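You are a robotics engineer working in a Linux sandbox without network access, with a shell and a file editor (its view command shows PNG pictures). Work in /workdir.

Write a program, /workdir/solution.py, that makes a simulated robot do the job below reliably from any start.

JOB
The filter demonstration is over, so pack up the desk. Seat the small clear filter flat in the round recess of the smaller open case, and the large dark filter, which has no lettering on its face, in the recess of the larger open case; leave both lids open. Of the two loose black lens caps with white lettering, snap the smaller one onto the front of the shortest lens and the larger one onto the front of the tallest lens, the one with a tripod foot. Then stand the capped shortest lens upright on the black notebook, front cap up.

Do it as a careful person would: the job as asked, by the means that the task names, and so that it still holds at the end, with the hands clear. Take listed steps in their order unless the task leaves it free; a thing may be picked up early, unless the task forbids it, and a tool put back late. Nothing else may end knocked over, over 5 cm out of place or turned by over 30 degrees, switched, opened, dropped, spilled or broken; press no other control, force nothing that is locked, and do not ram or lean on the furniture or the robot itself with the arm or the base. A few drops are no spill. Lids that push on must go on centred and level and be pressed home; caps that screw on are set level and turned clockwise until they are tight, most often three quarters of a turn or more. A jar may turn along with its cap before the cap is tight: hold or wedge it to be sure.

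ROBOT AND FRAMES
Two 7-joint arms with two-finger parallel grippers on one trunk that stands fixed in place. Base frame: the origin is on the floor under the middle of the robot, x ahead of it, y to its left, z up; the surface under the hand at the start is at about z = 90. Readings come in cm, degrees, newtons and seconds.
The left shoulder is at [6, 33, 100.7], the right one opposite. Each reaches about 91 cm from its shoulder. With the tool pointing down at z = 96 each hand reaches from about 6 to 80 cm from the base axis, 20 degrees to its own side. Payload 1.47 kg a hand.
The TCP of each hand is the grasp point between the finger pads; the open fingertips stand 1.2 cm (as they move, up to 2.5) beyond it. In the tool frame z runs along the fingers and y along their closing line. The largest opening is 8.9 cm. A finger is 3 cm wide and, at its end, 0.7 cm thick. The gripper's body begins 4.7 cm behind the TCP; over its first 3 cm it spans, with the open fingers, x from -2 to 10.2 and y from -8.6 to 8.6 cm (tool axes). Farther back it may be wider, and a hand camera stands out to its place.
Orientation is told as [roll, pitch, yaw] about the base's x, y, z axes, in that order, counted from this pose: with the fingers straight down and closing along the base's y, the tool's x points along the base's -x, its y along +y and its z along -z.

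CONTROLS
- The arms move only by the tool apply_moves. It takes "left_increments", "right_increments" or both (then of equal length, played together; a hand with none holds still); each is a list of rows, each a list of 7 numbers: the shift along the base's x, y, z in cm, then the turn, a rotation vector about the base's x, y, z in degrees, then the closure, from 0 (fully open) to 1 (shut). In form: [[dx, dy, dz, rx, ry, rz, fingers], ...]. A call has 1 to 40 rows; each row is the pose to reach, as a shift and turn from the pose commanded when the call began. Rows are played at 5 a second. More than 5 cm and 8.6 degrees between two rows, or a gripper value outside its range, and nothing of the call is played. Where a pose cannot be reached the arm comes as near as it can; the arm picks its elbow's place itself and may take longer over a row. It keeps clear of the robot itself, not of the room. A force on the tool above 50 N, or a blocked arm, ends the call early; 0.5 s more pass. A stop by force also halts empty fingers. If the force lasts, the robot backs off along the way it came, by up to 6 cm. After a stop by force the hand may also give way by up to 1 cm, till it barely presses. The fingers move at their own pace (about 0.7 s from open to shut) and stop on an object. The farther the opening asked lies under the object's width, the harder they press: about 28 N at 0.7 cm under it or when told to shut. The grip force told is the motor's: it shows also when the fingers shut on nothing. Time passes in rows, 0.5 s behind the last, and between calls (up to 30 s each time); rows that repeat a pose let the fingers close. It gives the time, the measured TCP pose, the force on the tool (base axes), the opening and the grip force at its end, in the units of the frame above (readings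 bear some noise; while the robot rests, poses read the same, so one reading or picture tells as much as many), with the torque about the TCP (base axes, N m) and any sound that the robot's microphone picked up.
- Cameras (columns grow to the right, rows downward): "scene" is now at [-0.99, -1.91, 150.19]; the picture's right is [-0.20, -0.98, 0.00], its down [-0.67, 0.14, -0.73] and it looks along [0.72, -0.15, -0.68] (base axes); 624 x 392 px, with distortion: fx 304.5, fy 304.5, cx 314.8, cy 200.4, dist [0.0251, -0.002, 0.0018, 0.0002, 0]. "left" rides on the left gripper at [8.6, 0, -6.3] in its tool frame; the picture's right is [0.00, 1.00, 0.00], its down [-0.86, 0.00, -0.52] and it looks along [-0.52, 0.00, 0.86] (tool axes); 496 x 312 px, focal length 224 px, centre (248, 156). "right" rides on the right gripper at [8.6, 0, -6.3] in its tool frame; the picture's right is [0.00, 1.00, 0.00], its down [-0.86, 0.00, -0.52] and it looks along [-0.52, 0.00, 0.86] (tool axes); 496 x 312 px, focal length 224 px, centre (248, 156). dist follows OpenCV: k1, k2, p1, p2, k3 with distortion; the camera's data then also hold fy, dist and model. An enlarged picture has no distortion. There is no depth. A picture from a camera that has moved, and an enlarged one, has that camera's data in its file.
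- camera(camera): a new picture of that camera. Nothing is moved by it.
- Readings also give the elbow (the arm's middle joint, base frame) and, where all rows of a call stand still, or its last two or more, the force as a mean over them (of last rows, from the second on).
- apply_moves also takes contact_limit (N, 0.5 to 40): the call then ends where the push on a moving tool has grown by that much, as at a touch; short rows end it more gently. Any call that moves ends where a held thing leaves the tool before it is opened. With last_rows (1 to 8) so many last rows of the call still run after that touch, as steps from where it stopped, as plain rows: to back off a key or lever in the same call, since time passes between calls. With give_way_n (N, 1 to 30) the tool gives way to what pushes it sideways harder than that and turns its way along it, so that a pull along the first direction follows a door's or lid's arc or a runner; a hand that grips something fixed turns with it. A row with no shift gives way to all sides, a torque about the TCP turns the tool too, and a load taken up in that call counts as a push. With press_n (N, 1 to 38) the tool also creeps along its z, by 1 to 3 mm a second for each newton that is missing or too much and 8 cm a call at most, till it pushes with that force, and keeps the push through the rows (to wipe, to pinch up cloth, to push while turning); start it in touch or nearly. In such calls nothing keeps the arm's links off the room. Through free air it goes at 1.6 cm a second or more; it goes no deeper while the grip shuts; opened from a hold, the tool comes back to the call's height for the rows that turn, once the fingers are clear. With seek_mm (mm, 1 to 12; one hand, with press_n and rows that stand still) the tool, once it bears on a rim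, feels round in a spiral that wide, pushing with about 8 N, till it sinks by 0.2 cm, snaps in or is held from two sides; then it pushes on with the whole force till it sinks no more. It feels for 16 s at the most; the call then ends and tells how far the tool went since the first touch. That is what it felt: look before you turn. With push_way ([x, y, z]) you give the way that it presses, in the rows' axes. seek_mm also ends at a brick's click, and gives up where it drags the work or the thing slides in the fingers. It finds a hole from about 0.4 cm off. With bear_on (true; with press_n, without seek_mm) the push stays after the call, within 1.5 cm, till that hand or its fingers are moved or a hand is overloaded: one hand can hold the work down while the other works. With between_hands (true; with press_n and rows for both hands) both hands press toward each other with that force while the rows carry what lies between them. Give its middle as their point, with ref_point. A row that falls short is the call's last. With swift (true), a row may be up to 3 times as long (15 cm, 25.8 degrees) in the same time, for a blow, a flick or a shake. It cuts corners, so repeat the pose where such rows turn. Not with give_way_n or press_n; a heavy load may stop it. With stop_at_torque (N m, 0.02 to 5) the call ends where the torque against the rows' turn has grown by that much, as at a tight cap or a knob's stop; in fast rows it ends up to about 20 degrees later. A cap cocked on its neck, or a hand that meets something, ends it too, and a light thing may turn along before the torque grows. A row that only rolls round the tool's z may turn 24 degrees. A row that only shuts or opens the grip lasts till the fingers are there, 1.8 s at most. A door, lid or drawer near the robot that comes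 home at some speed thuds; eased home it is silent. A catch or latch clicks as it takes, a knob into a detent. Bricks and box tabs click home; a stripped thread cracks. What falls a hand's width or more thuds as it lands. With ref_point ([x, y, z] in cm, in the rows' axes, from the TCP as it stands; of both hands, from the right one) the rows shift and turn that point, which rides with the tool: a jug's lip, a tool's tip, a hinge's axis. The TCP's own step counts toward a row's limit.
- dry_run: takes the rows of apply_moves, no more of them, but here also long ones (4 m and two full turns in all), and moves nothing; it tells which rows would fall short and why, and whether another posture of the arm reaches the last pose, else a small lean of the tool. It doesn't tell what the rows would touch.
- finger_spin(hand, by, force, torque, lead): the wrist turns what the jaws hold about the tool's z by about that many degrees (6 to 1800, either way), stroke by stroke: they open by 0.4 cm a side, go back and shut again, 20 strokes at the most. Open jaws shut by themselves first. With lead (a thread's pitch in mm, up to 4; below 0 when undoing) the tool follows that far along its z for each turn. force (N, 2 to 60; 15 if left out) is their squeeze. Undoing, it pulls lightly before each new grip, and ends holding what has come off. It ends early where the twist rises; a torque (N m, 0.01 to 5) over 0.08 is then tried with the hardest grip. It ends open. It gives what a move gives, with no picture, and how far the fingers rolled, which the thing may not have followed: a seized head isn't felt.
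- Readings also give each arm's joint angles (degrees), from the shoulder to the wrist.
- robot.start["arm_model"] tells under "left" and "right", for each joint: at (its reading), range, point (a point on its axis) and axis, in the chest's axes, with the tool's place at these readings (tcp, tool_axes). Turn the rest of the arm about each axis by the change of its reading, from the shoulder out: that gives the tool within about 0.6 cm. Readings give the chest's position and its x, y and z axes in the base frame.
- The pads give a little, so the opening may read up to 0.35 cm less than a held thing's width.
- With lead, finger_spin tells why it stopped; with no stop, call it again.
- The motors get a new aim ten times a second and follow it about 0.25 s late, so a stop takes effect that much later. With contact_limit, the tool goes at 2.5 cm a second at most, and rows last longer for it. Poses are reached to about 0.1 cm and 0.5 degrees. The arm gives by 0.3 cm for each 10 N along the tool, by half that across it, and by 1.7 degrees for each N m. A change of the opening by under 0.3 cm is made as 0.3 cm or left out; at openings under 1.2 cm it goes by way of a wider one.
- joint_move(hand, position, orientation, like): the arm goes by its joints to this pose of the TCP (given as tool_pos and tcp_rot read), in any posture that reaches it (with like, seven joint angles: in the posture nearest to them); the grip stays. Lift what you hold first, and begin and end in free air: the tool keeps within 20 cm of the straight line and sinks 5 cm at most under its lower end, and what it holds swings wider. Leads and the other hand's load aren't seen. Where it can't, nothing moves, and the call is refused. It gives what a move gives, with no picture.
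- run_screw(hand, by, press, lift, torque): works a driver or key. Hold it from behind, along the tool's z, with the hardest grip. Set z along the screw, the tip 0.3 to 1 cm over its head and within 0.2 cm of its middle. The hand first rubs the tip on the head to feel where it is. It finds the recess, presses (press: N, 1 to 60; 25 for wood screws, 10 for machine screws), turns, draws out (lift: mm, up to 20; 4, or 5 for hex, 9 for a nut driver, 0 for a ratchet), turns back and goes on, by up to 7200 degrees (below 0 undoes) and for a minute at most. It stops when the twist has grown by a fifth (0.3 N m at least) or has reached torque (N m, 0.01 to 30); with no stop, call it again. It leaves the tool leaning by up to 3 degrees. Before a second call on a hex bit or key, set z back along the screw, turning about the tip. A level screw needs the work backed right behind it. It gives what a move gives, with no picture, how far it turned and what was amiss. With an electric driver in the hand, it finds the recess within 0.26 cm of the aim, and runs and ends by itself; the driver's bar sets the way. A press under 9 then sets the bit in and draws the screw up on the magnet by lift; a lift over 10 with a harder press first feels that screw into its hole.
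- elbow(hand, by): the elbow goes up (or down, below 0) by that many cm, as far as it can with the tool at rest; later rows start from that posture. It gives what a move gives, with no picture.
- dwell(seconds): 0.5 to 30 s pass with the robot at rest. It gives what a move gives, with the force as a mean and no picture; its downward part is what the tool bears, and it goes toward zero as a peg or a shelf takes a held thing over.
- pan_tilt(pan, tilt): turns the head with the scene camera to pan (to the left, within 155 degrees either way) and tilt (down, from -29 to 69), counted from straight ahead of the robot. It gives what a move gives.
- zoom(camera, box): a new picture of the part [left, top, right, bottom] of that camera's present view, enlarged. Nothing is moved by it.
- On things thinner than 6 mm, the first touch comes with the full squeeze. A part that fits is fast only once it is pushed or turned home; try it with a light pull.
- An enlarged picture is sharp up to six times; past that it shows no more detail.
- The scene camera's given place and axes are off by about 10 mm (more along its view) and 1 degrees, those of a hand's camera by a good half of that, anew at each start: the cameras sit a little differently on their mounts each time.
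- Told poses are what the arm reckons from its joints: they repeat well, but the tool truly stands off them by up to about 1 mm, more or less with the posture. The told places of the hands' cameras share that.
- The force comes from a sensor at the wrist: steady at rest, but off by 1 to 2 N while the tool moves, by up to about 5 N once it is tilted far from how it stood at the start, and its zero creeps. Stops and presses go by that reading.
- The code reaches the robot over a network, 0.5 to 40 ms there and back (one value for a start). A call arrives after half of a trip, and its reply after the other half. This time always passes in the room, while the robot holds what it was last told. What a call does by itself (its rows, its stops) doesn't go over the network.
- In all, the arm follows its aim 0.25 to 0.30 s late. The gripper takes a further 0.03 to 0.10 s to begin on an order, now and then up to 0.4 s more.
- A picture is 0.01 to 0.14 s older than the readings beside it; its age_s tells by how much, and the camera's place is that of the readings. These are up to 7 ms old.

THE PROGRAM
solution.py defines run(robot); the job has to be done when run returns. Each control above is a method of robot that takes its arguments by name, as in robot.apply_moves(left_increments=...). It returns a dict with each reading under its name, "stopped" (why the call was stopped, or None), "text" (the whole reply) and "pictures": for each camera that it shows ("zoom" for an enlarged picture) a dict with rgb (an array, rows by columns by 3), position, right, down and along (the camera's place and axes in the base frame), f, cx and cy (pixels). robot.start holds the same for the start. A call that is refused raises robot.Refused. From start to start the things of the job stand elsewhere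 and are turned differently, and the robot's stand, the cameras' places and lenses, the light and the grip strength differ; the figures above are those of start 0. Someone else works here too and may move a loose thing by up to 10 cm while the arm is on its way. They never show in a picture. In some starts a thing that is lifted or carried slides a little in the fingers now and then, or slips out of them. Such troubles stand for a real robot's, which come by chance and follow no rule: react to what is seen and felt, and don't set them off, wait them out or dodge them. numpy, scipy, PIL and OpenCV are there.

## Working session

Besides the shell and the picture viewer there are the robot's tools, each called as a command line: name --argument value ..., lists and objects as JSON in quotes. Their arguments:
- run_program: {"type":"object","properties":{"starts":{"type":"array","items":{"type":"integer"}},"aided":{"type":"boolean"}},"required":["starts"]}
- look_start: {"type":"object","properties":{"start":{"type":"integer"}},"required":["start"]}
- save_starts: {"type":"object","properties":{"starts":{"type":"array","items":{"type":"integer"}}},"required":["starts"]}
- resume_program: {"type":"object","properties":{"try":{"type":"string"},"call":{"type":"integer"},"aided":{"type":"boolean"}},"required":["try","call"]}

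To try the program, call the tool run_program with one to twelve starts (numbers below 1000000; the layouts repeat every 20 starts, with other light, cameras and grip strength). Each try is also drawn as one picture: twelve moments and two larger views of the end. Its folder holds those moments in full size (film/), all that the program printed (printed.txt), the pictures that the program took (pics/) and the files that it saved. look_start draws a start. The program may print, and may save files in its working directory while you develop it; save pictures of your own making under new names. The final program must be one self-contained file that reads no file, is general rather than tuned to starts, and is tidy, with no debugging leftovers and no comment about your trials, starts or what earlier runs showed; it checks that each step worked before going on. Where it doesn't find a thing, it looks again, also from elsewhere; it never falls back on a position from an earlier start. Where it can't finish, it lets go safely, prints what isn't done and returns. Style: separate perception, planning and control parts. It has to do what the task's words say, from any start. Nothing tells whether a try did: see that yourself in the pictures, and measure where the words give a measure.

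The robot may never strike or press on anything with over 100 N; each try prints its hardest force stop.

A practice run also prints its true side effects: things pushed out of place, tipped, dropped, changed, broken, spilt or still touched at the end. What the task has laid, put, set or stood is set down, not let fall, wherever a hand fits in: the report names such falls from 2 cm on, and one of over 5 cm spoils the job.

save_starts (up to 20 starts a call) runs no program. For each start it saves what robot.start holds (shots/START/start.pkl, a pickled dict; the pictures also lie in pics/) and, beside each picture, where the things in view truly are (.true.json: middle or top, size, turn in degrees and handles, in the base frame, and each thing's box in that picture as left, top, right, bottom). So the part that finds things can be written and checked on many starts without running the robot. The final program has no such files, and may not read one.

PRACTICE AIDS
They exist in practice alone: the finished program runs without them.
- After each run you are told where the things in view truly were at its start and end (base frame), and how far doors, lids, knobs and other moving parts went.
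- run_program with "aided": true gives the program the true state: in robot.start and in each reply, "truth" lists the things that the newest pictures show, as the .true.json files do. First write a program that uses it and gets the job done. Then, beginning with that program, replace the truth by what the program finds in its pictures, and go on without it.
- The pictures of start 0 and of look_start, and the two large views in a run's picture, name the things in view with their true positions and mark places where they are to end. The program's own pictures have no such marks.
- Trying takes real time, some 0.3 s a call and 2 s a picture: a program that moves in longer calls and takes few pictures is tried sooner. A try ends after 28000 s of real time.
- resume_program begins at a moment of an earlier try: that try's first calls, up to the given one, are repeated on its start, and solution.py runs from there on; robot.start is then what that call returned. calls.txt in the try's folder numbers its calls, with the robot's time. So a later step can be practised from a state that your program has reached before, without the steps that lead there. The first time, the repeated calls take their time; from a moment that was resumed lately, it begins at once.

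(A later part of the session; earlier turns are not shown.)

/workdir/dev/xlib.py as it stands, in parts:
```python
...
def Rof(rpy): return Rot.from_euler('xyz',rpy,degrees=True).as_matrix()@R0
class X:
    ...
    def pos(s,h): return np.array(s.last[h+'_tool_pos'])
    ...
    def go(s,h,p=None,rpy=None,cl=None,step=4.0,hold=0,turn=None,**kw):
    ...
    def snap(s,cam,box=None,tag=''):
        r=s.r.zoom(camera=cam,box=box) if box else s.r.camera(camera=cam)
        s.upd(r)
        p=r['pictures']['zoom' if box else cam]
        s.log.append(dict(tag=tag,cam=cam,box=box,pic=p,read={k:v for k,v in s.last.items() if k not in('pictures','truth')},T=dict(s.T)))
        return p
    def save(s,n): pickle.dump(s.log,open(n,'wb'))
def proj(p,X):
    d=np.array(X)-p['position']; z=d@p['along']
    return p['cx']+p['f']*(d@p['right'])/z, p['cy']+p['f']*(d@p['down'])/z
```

View /workdir/view/a.png

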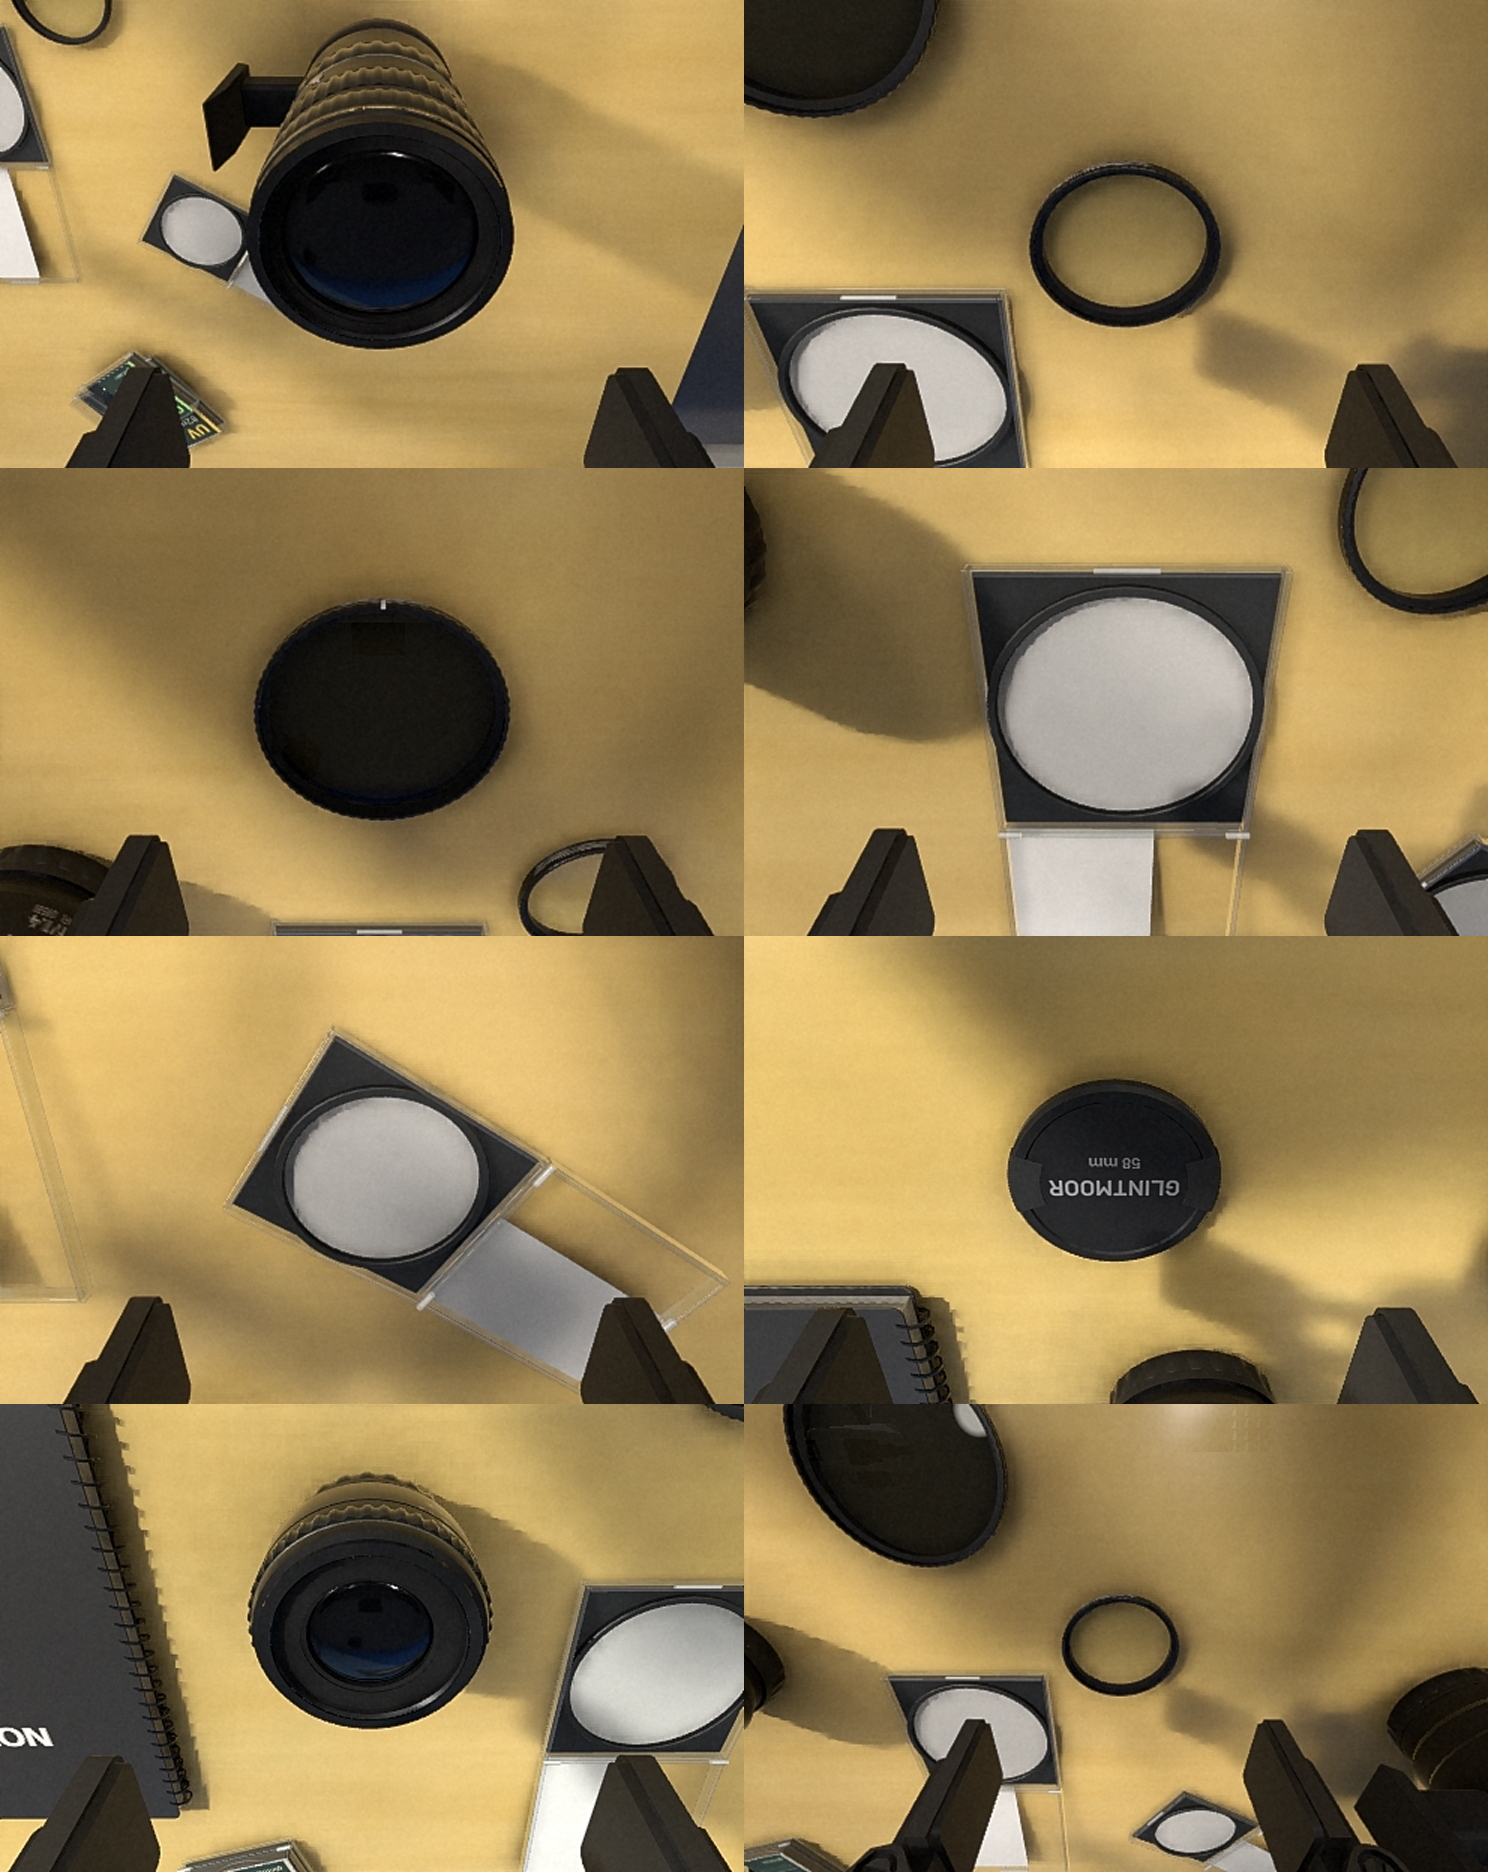

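```bash
cd /workdir; cat > solution.py <<'EOF'
import sys,os,time
sys.path.insert(0,'/workdir/dev')
import numpy as np
from xlib import *
CAM=np.array([8.6,0,-6.3])
def run(robot):
    x=X(robot)
    x.go('right',[35,-45,128])
    def zoomat(h,c,w,tag):
        p=x.snap(h,tag=tag)
        u,v=proj(p,c); d=(c-p['position'])@p['along']; w=w*p['f']/d; hh=w*312/496
        box=[max(0,int(u-w)),max(0,int(v-hh)),min(496,int(u+w)),min(312,int(v+hh))]
        q=x.snap(h,box,tag); print(tag,box,q['f'])
    def side(h,c,tag,dist=17,cz=2.0,w=5,pitch=-52):
        c=np.array(c,float)
        R=Rof([0,pitch,0]); cam=c+[-dist,0,cz]
        p=cam-R@CAM
        x.go(h,p+[0,0,8],[0,pitch,0]); r=x.go(h,p); print(r['stopped'],r[h+'_tool_pos'],p)
        zoomat(h,c,w,tag)
        x.go(h,p+[0,0,8])
    x.go('left',[26,4,110],[0,-52,0])
    side('left',[33,15,90.4],'cap77',cz=1.0)
    side('left',[34,-13,90.4],'pol',cz=1.0)
    side('left',[42.4,-4.5,90.4],'uv',cz=3.0,w=4)
    side('left',[59.4,1.5,90.4],'case58',cz=3.5,w=5.5)
    side('left',[43,-26,94],'prime',cz=2.5,w=6.5)
    x.go('left',[35,0,125])
    side('left',[47,15,111],'tele',cz=2.5,w=6.5)
    x.go('left',[30,15,120],[0,0,0])
    def top(h,c,tag,dist=12,w=5):
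        c=np.array(c,float); pitch=31
        R=Rof([0,pitch,0]); p=c+[0,0,dist]-R@CAM
        x.go(h,[x.cmd[h][0][0],x.cmd[h][0][1],max(125,x.cmd[h][0][2])],[0,pitch,0]); x.go(h,[p[0],p[1],max(125,p[2])]); r=x.go(h,p); print(r['stopped'],r[h+'_tool_pos'],p)
        zoomat(h,c,w,tag)
    top('left',[47,15,112.2],'teletop',16,7.5)
    top('left',[49,-13,90.3],'case77top',16,8)
    top('left',[43,-26,96.3],'primetop',16,6.5)
    x.save('x2.pkl')
EOF
```

```text
(no output)
```

run_program --starts '[0]' --aided true

```text
start 0: the program crashed; ended at 46 s after 49 calls; force stops 2, the hardest at 53 N; side effects: tele is still touched; picture: runs/003_start0/film.png
truly, at the start (base frame, cm): 58mm UV filter middle [42.4, -4.5, 90.3], turned -67.0 degrees; 58mm UV filter case top [59.4, 1.5, 90.3], turned 147.0 degrees; 77mm polarizing filter middle [34.0, -13.0, 90.2], turned -90.0 degrees; 77mm polarizing filter case top [49.0, -13.0, 90.3], turned 90.0 degrees; standard prime lens middle [43.0, -26.0, 93.6], turned -90.0 degrees; telephoto zoom lens middle [47.0, 15.0, 101.5], turned -90.0 degrees; standard prime rear cap middle [43.0, -26.0, 90.7], turned -90.0 degrees; notebook middle [47.0, -43.0, 90.6], turned -90.0 degrees; telephoto lens focus ring middle [47.0, 15.0, 107.3], turned to 0.0 degrees (shut 0.0, open 110.0); telephoto lens zoom ring middle [47.0, 15.0, 102.5], turned to 0.0 degrees (shut 0.0, open 80.0); standard lens focus ring middle [43.0, -26.0, 94.9], turned to 0.0 degrees (shut 0.0, open 110.0); tripod collar middle [47.0, 13.6, 97.2], turned to 0.0 degrees (shut 0.0, open 90.0); standard prime front cap middle [32.0, -29.0, 90.4], turned -90.0 degrees; 77mm polarizer ring middle [34.0, -13.0, 90.6], turned to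 -0.0 degrees (shut 0.0, open 360.0); telephoto zoom front cap middle [33.0, 15.0, 90.4], turned -90.0 degrees; telephoto zoom rear cap middle [47.0, 15.0, 90.7], turned -90.0 degrees
truly, at the end (base frame, cm): 58mm UV filter middle [42.4, -4.5, 90.3], turned -67.0 degrees; 58mm UV filter case top [59.4, 1.5, 90.3], turned 147.0 degrees; 77mm polarizing filter middle [34.0, -13.0, 90.2], turned -90.0 degrees; 77mm polarizing filter case top [49.0, -13.0, 90.3], turned 90.0 degrees; standard prime lens middle [43.0, -26.0, 93.6], turned -90.0 degrees; telephoto zoom lens middle [46.8, 15.4, 101.5], turned -94.0 degrees; standard prime rear cap middle [43.0, -26.0, 90.7], turned -90.0 degrees; notebook middle [47.0, -43.0, 90.6], turned -90.0 degrees; focus hold button middle [43.2, 13.1, 105.0], slid to -0.0 (shut 0.0, open 0.1); telephoto lens focus ring middle [46.8, 15.4, 107.3], turned to 0.1 degrees (shut 0.0, open 110.0); telephoto lens zoom ring middle [46.8, 15.4, 102.5], turned to 0.0 degrees (shut 0.0, open 80.0); tripod collar middle [46.8, 14.0, 97.2], turned to 0.0 degrees (shut 0.0, open 90.0); telephoto zoom front cap middle [33.0, 15.0, 90.4], turned -90.0 degrees; telephoto zoom rear cap middle [46.9, 15.3, 90.7], turned -95.0 degrees; 58mm UV filter case middle [59.4, 1.5, 90.4], turned 147.0 degrees; 58mm UV filter case lid middle [63.6, 8.1, 90.5], turned to 175.0 degrees (shut 0.0, open 175.0)
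truly, parts that move: telephoto lens focus ring turns from 0 (shut) to 110 (open) degrees: 0 at the start, 0 to 0.1 on the way, 0.1 at the end; telephoto lens zoom ring turns from 0 (shut) to 80 (open) degrees: 0 at the start, 0 to 0 on the way, 0 at the end; standard lens focus ring turns from 0 (shut) to 110 (open) degrees: 0 at the start, 0 to 0 on the way, 0 at the end; tripod collar turns from 0 (shut) to 90 (open) degrees: 0 at the start, 0 to 0 on the way, 0 at the end; 77mm polarizer ring turns from 0 (shut) to 360 (open) degrees: -0 at the start, -0 to -0 on the way, -0 at the end; 77mm polarizing filter case lid turns from 0 (shut) to 175 (open) degrees: 175 at the start, 175 to 175 on the way, 175 at the end; focus hold button slides from 0 (shut) to 1 (open) mm: -0 at the start, -0 to -0 on the way, -0 at the end; 58mm UV filter case lid turns from 0 (shut) to 175 (open) degrees: 175 at the start, 175 to 175 on the way, 175 at the end
None [26.27, 15.0, 94.29] [26.25915644 15.         94.29822519]
cap77 [181, 127, 313, 210] 842.8
None [27.26, -13.02, 94.24] [ 27.25915644 -13.          94.29822519]
pol [181, 128, 313, 211] 842.8
None [35.71, -4.5, 96.32] [35.65915644 -4.5        96.29822519]
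uv [195, 110, 299, 176] 1060.3
None [52.48, 0.67, 97.89] [52.65915644  1.5        96.79822519]
case58 [187, 82, 326, 169] 800.4
None [36.31, -25.97, 99.44] [ 36.25915644 -26.          99.39822519]
prime [162, 95, 332, 202] 654.0
None [40.34, 15.02, 116.43] [ 40.25915644  15.         116.39822519]
tele [162, 95, 332, 203] 648.0
None [39.3, 15.03, 118.35] [ 51.12689891  15.         118.37051856]
teletop [142, 254, 352, 312] 529.8
stopped in row 7 (left hand): the force on the tool passed its limit at 53 N (the readings are from after the stop); the commanded pose is now the measured one [39.36, 14.21, 109.03] [ 53.12689891 -13.          96.47051856]
case77top [0, 215, 99, 292] 908.8
stopped in row 6 (left hand): the force on the tool passed its limit at 50 N (the readings are from after the stop); the commanded pose is now the measured one [39.24, 14.34, 109.29] [ 47.12689891 -26.         102.47051856]
Traceback (most recent call last):
  File "solution.py", line 37, in run
    top('left',[43,-26,96.3],'primetop',16,6.5)
    ~~~^^^^^^^^^^^^^^^^^^^^^^^^^^^^^^^^^^^^^^^^
  File "solution.py", line 34, in top
    zoomat(h,c,w,tag)
    ~~~~~~^^^^^^^^^^^
  File "solution.py", line 13, in zoomat
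    q=x.snap(h,box,tag); print(tag,box,q['f'])
  File "/workdir/dev/xlib.py", line 34, in snap
    r=s.r.zoom(camera=cam,box=box) if box else s.r.camera(camera=cam)
      ~~~~~~~~^^^^^^^^^^^^^^^^^^^^
Refused: -76 is not a number from 0 to 496
```

```bash
cd /workdir; python3 - <<'EOF'
import glob,cv2,numpy as np
F=sorted(glob.glob('runs/003_start0/pics/*zoom.png'))[:6]; print(F)
ims=[cv2.imread(f) for f in F]
ims=[cv2.resize((255*(i/255.)**0.6).astype(np.uint8),None,fx=1.5,fy=1.5,interpolation=cv2.INTER_CUBIC) for i in ims]
cv2.imwrite('view/a.png',np.vstack([np.hstack(ims[i:i+2]) for i in (0,2,4)]))
EOF
cat runs/003_start0/pics/*zoom.json | sed 's/}/}\n/g'
```

```text
['runs/003_start0/pics/007_zoom.png', 'runs/003_start0/pics/013_zoom.png', 'runs/003_start0/pics/018_zoom.png', 'runs/003_start0/pics/024_zoom.png', 'runs/003_start0/pics/030_zoom.png', 'runs/003_start0/pics/037_zoom.png']
{"position": [16.02, 14.97, 91.37], "right": [-0.0027, 1.0, -0.0006], "down": [0.1148, 0.001, 0.9934], "along": [0.9934, 0.0025, -0.1148], "f": 842.8, "cx": 251.8, "cy": 109.0, "age_s": 0.077}
{"position": [16.99, -12.98, 91.32], "right": [0.0003, 1.0, -0.0012], "down": [0.1178, 0.0011, 0.993], "along": [0.993, -0.0005, -0.1178], "f": 842.8, "cx": 251.8, "cy": 105.3, "age_s": 0.099}
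{"position": [25.42, -4.45, 93.38], "right": [0.0003, 1.0, -0.0009], "down": [0.1179, 0.0008, 0.993], "along": [0.993, -0.0005, -0.1179], "f": 1060.3, "cx": 252.7, "cy": 217.5, "age_s": 0.076}
{"position": [42.17, 0.77, 95.14], "right": [0.0045, 0.9998, 0.0189], "down": [0.1366, -0.0193, 0.9904], "along": [0.9906, -0.0018, -0.1367], "f": 800.4, "cx": 217.7, "cy": 264.8, "age_s": 0.098}
{"position": [26.06, -25.94, 96.54], "right": [0.0009, 1.0, -0.002], "down": [0.1189, 0.002, 0.993], "along": [0.993, -0.001, -0.1189], "f": 654.0, "cx": 250.9, "cy": 177.9, "age_s": 0.096}
{"position": [30.05, 15.05, 113.5], "right": [0.0001, 1.0, -0.0015], "down": [0.1174, 0.0015, 0.9931], "along": [0.9931, -0.0002, -0.1174], "f": 648.0, "cx": 250.9, "cy": 176.2, "age_s": 0.104}
{"position": [35.17, 15.05, 128.18], "right": [0.0012, 1.0, -0.0001], "down": [1.0, -0.0012, 0.003], "along": [0.003, -0.0001, -1.0], "f": 529.8, "cx": 250.4, "cy": -56.5, "age_s": 0.085}
{"position": [34.79, 14.27, 118.7], "right": [-0.0064, 1.0, -0.005], "down": [0.999, 0.0066, 0.0442], "along": [0.0442, -0.0047, -0.999], "f": 908.8, "cx": 1004.9, "cy": -239.1, "age_s": 0.097}
```

View /workdir/view/a.png

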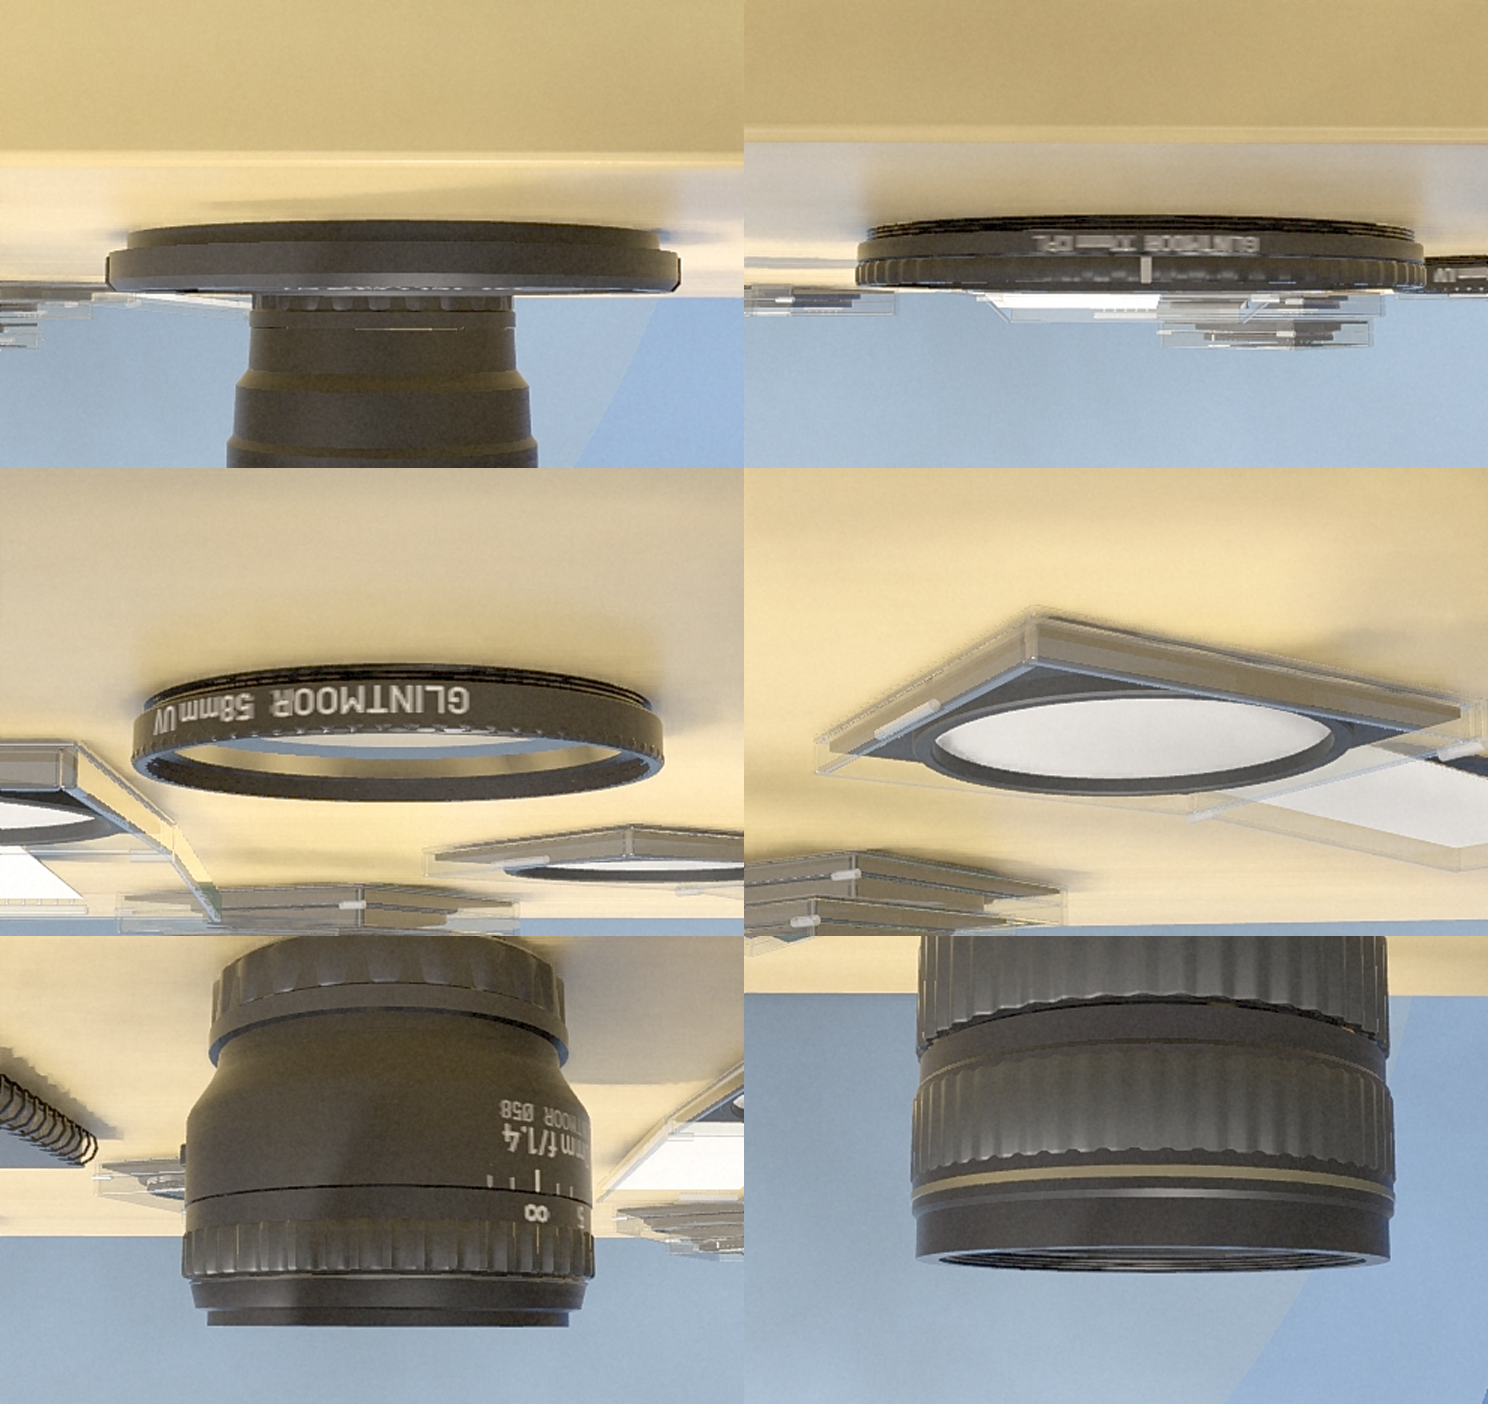

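```bash
cd /workdir; cat >> dev/xlib.py <<'EOF'
GAPS=[0,3.55,5.38,6.27,7.07,8.0,8.9]; TIPS=[2.44,2.45,2.23,2.07,1.89,1.58,1.23]
def tip(g): return float(np.interp(g,GAPS,TIPS))
def clo(g): return float(np.clip(1-g/8.9,0,1))
def brief(r,h):
    ex={k:v for k,v in r.items() if not k.startswith(('left','right','chest','head')) and k not in('text','truth','pictures','stopped','time_s')}
    return f"t={r['time_s']} p={r[h+'_tool_pos']} rot={r[h+'_tcp_rot']} F={r[h+'_force']} T={r[h+'_ft_torque']} gap={r[h+'_finger_gap']} g={r[h+'_gripper_force']} {(r['stopped'] or '')[:60]} {ex or ''}"
def zoomat(x,h,c,w,tag,full=False):
    c=np.array(c,float)
    p=x.snap(h,tag=tag)
    u,v=proj(p,c); d=(c-p['position'])@p['along']; w=w*p['f']/d; hh=w*312/496
    box=[max(0,int(u-w)),max(0,int(v-hh)),min(496,int(u+w)),min(312,int(v+hh))]
    return x.snap(h,box,tag)
def settle(x,h,p,n=3,tol=0.015):
    for i in range(n):
        e=np.array(p)-x.pos(h)
        if np.abs(e[:2]).max()<tol: break
        r=x.go(h,x.cmd[h][0]+e); print('    settle',np.round(e,2),'->',np.round(np.array(p)-x.pos(h),2))
EOF
cat > solution.py <<'EOF'
import sys,os,time
sys.path.insert(0,'/workdir/dev')
import numpy as np
from xlib import *
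def run(robot):
    x=X(robot)
    x.go('right',[35,-45,128])
    def show(*names):
        for n in names: print('      T',{k:v for k,v in x.T[n].items() if k!='box'})
    def pick(h,name,D,lift,zc=98):
        c=np.array(x.T[name]['centre'])
        x.go(h,[c[0],c[1],max(zc,x.cmd[h][0][2])],cl=clo(min(8.9,D+1.2)))
        z=90+lift+tip(D)
        r=x.go(h,[c[0],c[1],z+1]); 
        r=x.go(h,[c[0],c[1],z],step=0.5); print('down',brief(r,h))
        settle(x,h,[c[0],c[1],z])
        r=x.go(h,cl=clo(D-0.9),hold=2); print('shut',brief(r,h))
        r=x.go(h,[c[0],c[1],z+3]); print('lift',brief(r,h))
        zoomat(x,h,x.pos(h)-[0,0,2],8,'held '+name); show(name)
    def place(h,name,D,lift,c,zt,press=None):
        x.go(h,[x.cmd[h][0][0],x.cmd[h][0][1],max(zt+5,x.cmd[h][0][2])])
        x.go(h,[c[0],c[1],x.cmd[h][0][2]])
        z=zt+lift+tip(D)
        x.go(h,[c[0],c[1],z+4]); zoomat(x,h,[c[0],c[1],zt+1],9,'over '+name)
        r=x.go(h,[c[0],c[1],z+1]); print('hover',brief(r,h))
        settle(x,h,[c[0],c[1],z+1])
        r=x.go(h,x.cmd[h][0]-[0,0,1.3],step=0.1,contact_limit=2); print('touch',brief(r,h),'expected',z)
        zoomat(x,h,[c[0],c[1],zt],7,'touch '+name); show(name)
        if press:
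            for f in press:
                r=x.go(h,hold=4,press_n=f); print('press',f,brief(r,h)); show(name)
            zoomat(x,h,[c[0],c[1],zt],7,'press '+name); show(name)
        r=x.go(h,cl=clo(min(8.9,D+0.8)),hold=2); print('open',brief(r,h))
        r=x.go(h,[c[0],c[1],z+5]); print('up',brief(r,h))
        zoomat(x,h,[c[0],c[1],zt],8,'done '+name); show(name)
    x.go('left',[38,-4,128]); x.go('left',[38,-4,100])
    pick('left','58mm UV filter',6.0,0.3)
    place('left','58mm UV filter',6.0,0.3,[59.4,1.5],90.3)
    x.go('left',[45,-5,100])
    pick('left','77mm polarizing filter',8.0,0.3)
    place('left','77mm polarizing filter',8.0,0.3,[49,-13],90.3)
    x.go('left',[33,-5,100]); 
    pick('left','telephoto zoom front cap',7.9,0.35)
    place('left','telephoto zoom front cap',7.9,0.35,[47,15],111.9,press=[5,10,15,20,25,30])
    x.go('left',[33,25,125])
    pick('right','standard prime front cap',6.0,0.35)
    place('right','standard prime front cap',6.0,0.35,[43,-26],96.0,press=[5,10,15,20,25,30])
    h='right'
    x.go(h,cl=0,hold=2)
    r=x.go(h,[43,-26,92.6+tip(7.4)],step=2); print(brief(r,h))
    r=x.go(h,cl=clo(6),hold=2); print(brief(r,h))
    r=x.go(h,[43,-26,97.6+tip(7.4)]); print(brief(r,h)); zoomat(x,h,x.pos(h),10,'held lens')
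    r=x.go(h,[47,-43,97.6+tip(7.4)]); r=x.go(h,[47,-43,94.6+tip(7.4)]); print(brief(r,h))
    r=x.go(h,[47,-43,93.0+tip(7.4)],step=0.15,contact_limit=3); print(brief(r,h))
    r=x.go(h,cl=0,hold=2); print(brief(r,h))
    r=x.go(h,[47,-43,110]); x.snap(h); x.snap('scene')
    x.save('x3.pkl')
EOF
```

```text
(no output)
```

run_program --starts '[0]' --aided true

```text
start 0: the program ran to its end; ended at 124 s after 134 calls; force stops 0; side effects: prime af was changed; picture: runs/004_start0/film.png
truly, at the start (base frame, cm): 58mm UV filter middle [42.4, -4.5, 90.3], turned -67.0 degrees; 58mm UV filter case top [59.4, 1.5, 90.3], turned 147.0 degrees; 77mm polarizing filter middle [34.0, -13.0, 90.2], turned -90.0 degrees; 77mm polarizing filter case top [49.0, -13.0, 90.3], turned 90.0 degrees; standard prime lens middle [43.0, -26.0, 93.6], turned -90.0 degrees; telephoto zoom lens middle [47.0, 15.0, 101.5], turned -90.0 degrees; standard prime rear cap middle [43.0, -26.0, 90.7], turned -90.0 degrees; notebook middle [47.0, -43.0, 90.6], turned -90.0 degrees; telephoto lens focus ring middle [47.0, 15.0, 107.3], turned to 0.0 degrees (shut 0.0, open 110.0); telephoto lens zoom ring middle [47.0, 15.0, 102.5], turned to 0.0 degrees (shut 0.0, open 80.0); standard lens focus ring middle [43.0, -26.0, 94.9], turned to 0.0 degrees (shut 0.0, open 110.0); tripod collar middle [47.0, 13.6, 97.2], turned to 0.0 degrees (shut 0.0, open 90.0); standard prime front cap middle [32.0, -29.0, 90.4], turned -90.0 degrees; 77mm polarizer ring middle [34.0, -13.0, 90.6], turned to -0.0 degrees (shut 0.0, open 360.0); telephoto zoom front cap middle [33.0, 15.0, 90.4], turned -90.0 degrees; telephoto zoom rear cap middle [47.0, 15.0, 90.7], turned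 -90.0 degrees
truly, at the end (base frame, cm): 58mm UV filter middle [42.3, 2.7, 90.3], turned -71.0 degrees; 58mm UV filter case top [59.4, 1.5, 90.3], turned 147.0 degrees; 77mm polarizing filter middle [48.9, -13.4, 90.7], turned -90.0 degrees; 77mm polarizing filter case top [49.0, -13.2, 90.3], turned 91.0 degrees; standard prime lens middle [47.2, -43.0, 94.9], turned -93.0 degrees; telephoto zoom lens middle [48.0, 15.9, 101.5], turned -69.0 degrees; standard prime rear cap middle [47.2, -43.0, 92.0], turned -93.0 degrees; notebook middle [47.0, -43.0, 90.6], turned -90.0 degrees; standard prime front cap middle [47.2, -43.0, 97.8], turned -93.0 degrees; standard lens focus ring middle [47.2, -43.0, 96.2], turned to -0.0 degrees (shut 0.0, open 110.0); telephoto zoom front cap middle [47.0, 15.0, 112.6], turned -90.0 degrees; telephoto lens focus ring middle [48.0, 15.9, 107.3], turned to 0.0 degrees (shut 0.0, open 110.0); telephoto lens zoom ring middle [48.0, 15.9, 102.5], turned to 0.0 degrees (shut 0.0, open 80.0); 58mm neutral density filter case lid middle [65.4, -32.6, 91.2], turned to -0.0 degrees (shut 0.0, open 175.0); 58mm neutral density filter middle [65.3, -32.6, 90.6], turned -46.0 degrees; 58mm neutral density filter case middle [65.4, -32.6, 90.3], turned -71.0 degrees
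truly, parts that move: telephoto lens focus ring turns from 0 (shut) to 110 (open) degrees: 0 at the start, 0 to 0 on the way, 0 at the end; telephoto lens zoom ring turns from 0 (shut) to 80 (open) degrees: 0 at the start, 0 to 0 on the way, 0 at the end; standard lens focus ring turns from 0 (shut) to 110 (open) degrees: 0 at the start, 0 to 0 on the way, -0 at the end; tripod collar turns from 0 (shut) to 90 (open) degrees: 0 at the start, 0 to 4.5 on the way, 4.5 at the end; 77mm polarizer ring turns from 0 (shut) to 360 (open) degrees: -0 at the start, -0 to -0 on the way, -0 at the end; 77mm polarizing filter case lid turns from 0 (shut) to 175 (open) degrees: 175 at the start, 175 to 175 on the way, 175 at the end; 58mm UV filter case lid turns from 0 (shut) to 175 (open) degrees: 175 at the start, 175 to 175 on the way, 175 at the end; 58mm polarizing filter case lid turns from 0 (shut) to 175 (open) degrees: -0 at the start, -0 to -0 on the way, -0 at the end
 15.3] T=[-0.01, 0.03, 0.0] gap=6.05 g=22.3  
      T {'name': 'standard prime front cap', 'centre': [43.1, -25.9, 96.6], 'size': [6.0, 6.0, 0.8], 'yaw': -90.0, 'tilt': 0, 'foot_top_z': [96.2, 96.9]}
press 20 t=104.4 p=[43.1, -25.93, 98.55] rot=[0.1, -0.3, 0.0] F=[-3.9, -2.1, 19.3] T=[-0.03, 0.05, 0.0] gap=6.05 g=22.9  {'heard': 'snap'}
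      T {'name': 'standard prime front cap', 'centre': [43.1, -25.9, 96.5], 'size': [6.0, 6.0, 0.8], 'yaw': -90.0, 'tilt': 0, 'foot_top_z': [96.1, 96.8]}
press 25 t=106.0 p=[43.23, -25.9, 98.4] rot=[0.0, -0.4, 0.0] F=[-3.6, -2.8, 24.5] T=[-0.18, 0.13, -0.01] gap=6.05 g=22.4  
      T {'name': 'standard prime front cap', 'centre': [43.2, -25.9, 96.4], 'size': [6.0, 6.0, 0.8], 'yaw': -90.0, 'tilt': 0, 'foot_top_z': [96.0, 96.8]}
press 30 t=107.6 p=[43.31, -25.88, 98.4] rot=[0.1, -0.5, 0.0] F=[-4.3, -2.0, 29.9] T=[-0.19, 0.18, -0.01] gap=6.05 g=23.2  
      T {'name': 'standard prime front cap', 'centre': [43.3, -25.8, 96.4], 'size': [6.0, 6.0, 0.8], 'yaw': -90.0, 'tilt': 0, 'foot_top_z': [96.0, 96.8]}
      T {'name': 'standard prime front cap', 'centre': [43.3, -25.8, 96.4], 'size': [6.0, 6.0, 0.8], 'yaw': -90.0, 'tilt': 0, 'foot_top_z': [96.0, 96.8]}
open t=109.9 p=[43.3, -25.87, 98.45] rot=[0.1, -0.5, 0.0] F=[-0.4, -0.2, -0.2] T=[0.04, -0.06, 0.0] gap=6.78 g=0.0  
up t=110.9 p=[42.65, -26.14, 101.95] rot=[0.2, -0.1, 0.0] F=[0.2, 0.4, 0.3] T=[-0.05, 0.03, 0.0] gap=6.78 g=0.0  
      T {'name': 'standard prime front cap', 'centre': [43.3, -25.8, 96.5], 'size': [6.0, 6.0, 0.8], 'yaw': -90.0, 'tilt': 0, 'foot_top_z': [96.1, 96.8]}
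t=114.2 p=[42.65, -26.13, 92.81] rot=[0.1, 0.0, 0.0] F=[-0.2, 0.1, -0.5] T=[0.0, -0.02, -0.01] gap=8.9 g=0.0  
t=115.6 p=[42.66, -26.12, 92.85] rot=[0.2, 0.0, 0.0] F=[0.2, 0.5, 1.0] T=[-0.01, -0.04, 0.0] gap=7.52 g=27.9  {'heard': 'click'}
t=116.6 p=[42.66, -26.11, 97.81] rot=[0.2, 0.1, 0.0] F=[0.2, -0.1, -3.2] T=[0.04, 0.03, 0.0] gap=7.52 g=27.1  
t=119.0 p=[46.69, -43.13, 94.75] rot=[0.1, 0.1, 0.0] F=[-0.2, 0.0, -3.7] T=[0.02, -0.01, 0.01] gap=7.52 g=28.0  
t=121.0 p=[46.74, -43.12, 94.17] rot=[0.2, 0.0, 0.0] F=[-0.3, -0.4, -2.3] T=[0.05, -0.01, 0.0] gap=7.52 g=27.4 stopped in row 7 (right hand): the force on the tool changed {'stopped in row 7 (right hand)': "the force on the tool changed by as much as was asked; the commanded pose now lies on the row's line, as far along as the tool got"}
t=122.3 p=[46.74, -43.12, 94.17] rot=[0.2, 0.0, 0.0] F=[0.0, -0.1, 0.1] T=[0.02, 0.01, 0.0] gap=8.83 g=0.1
```

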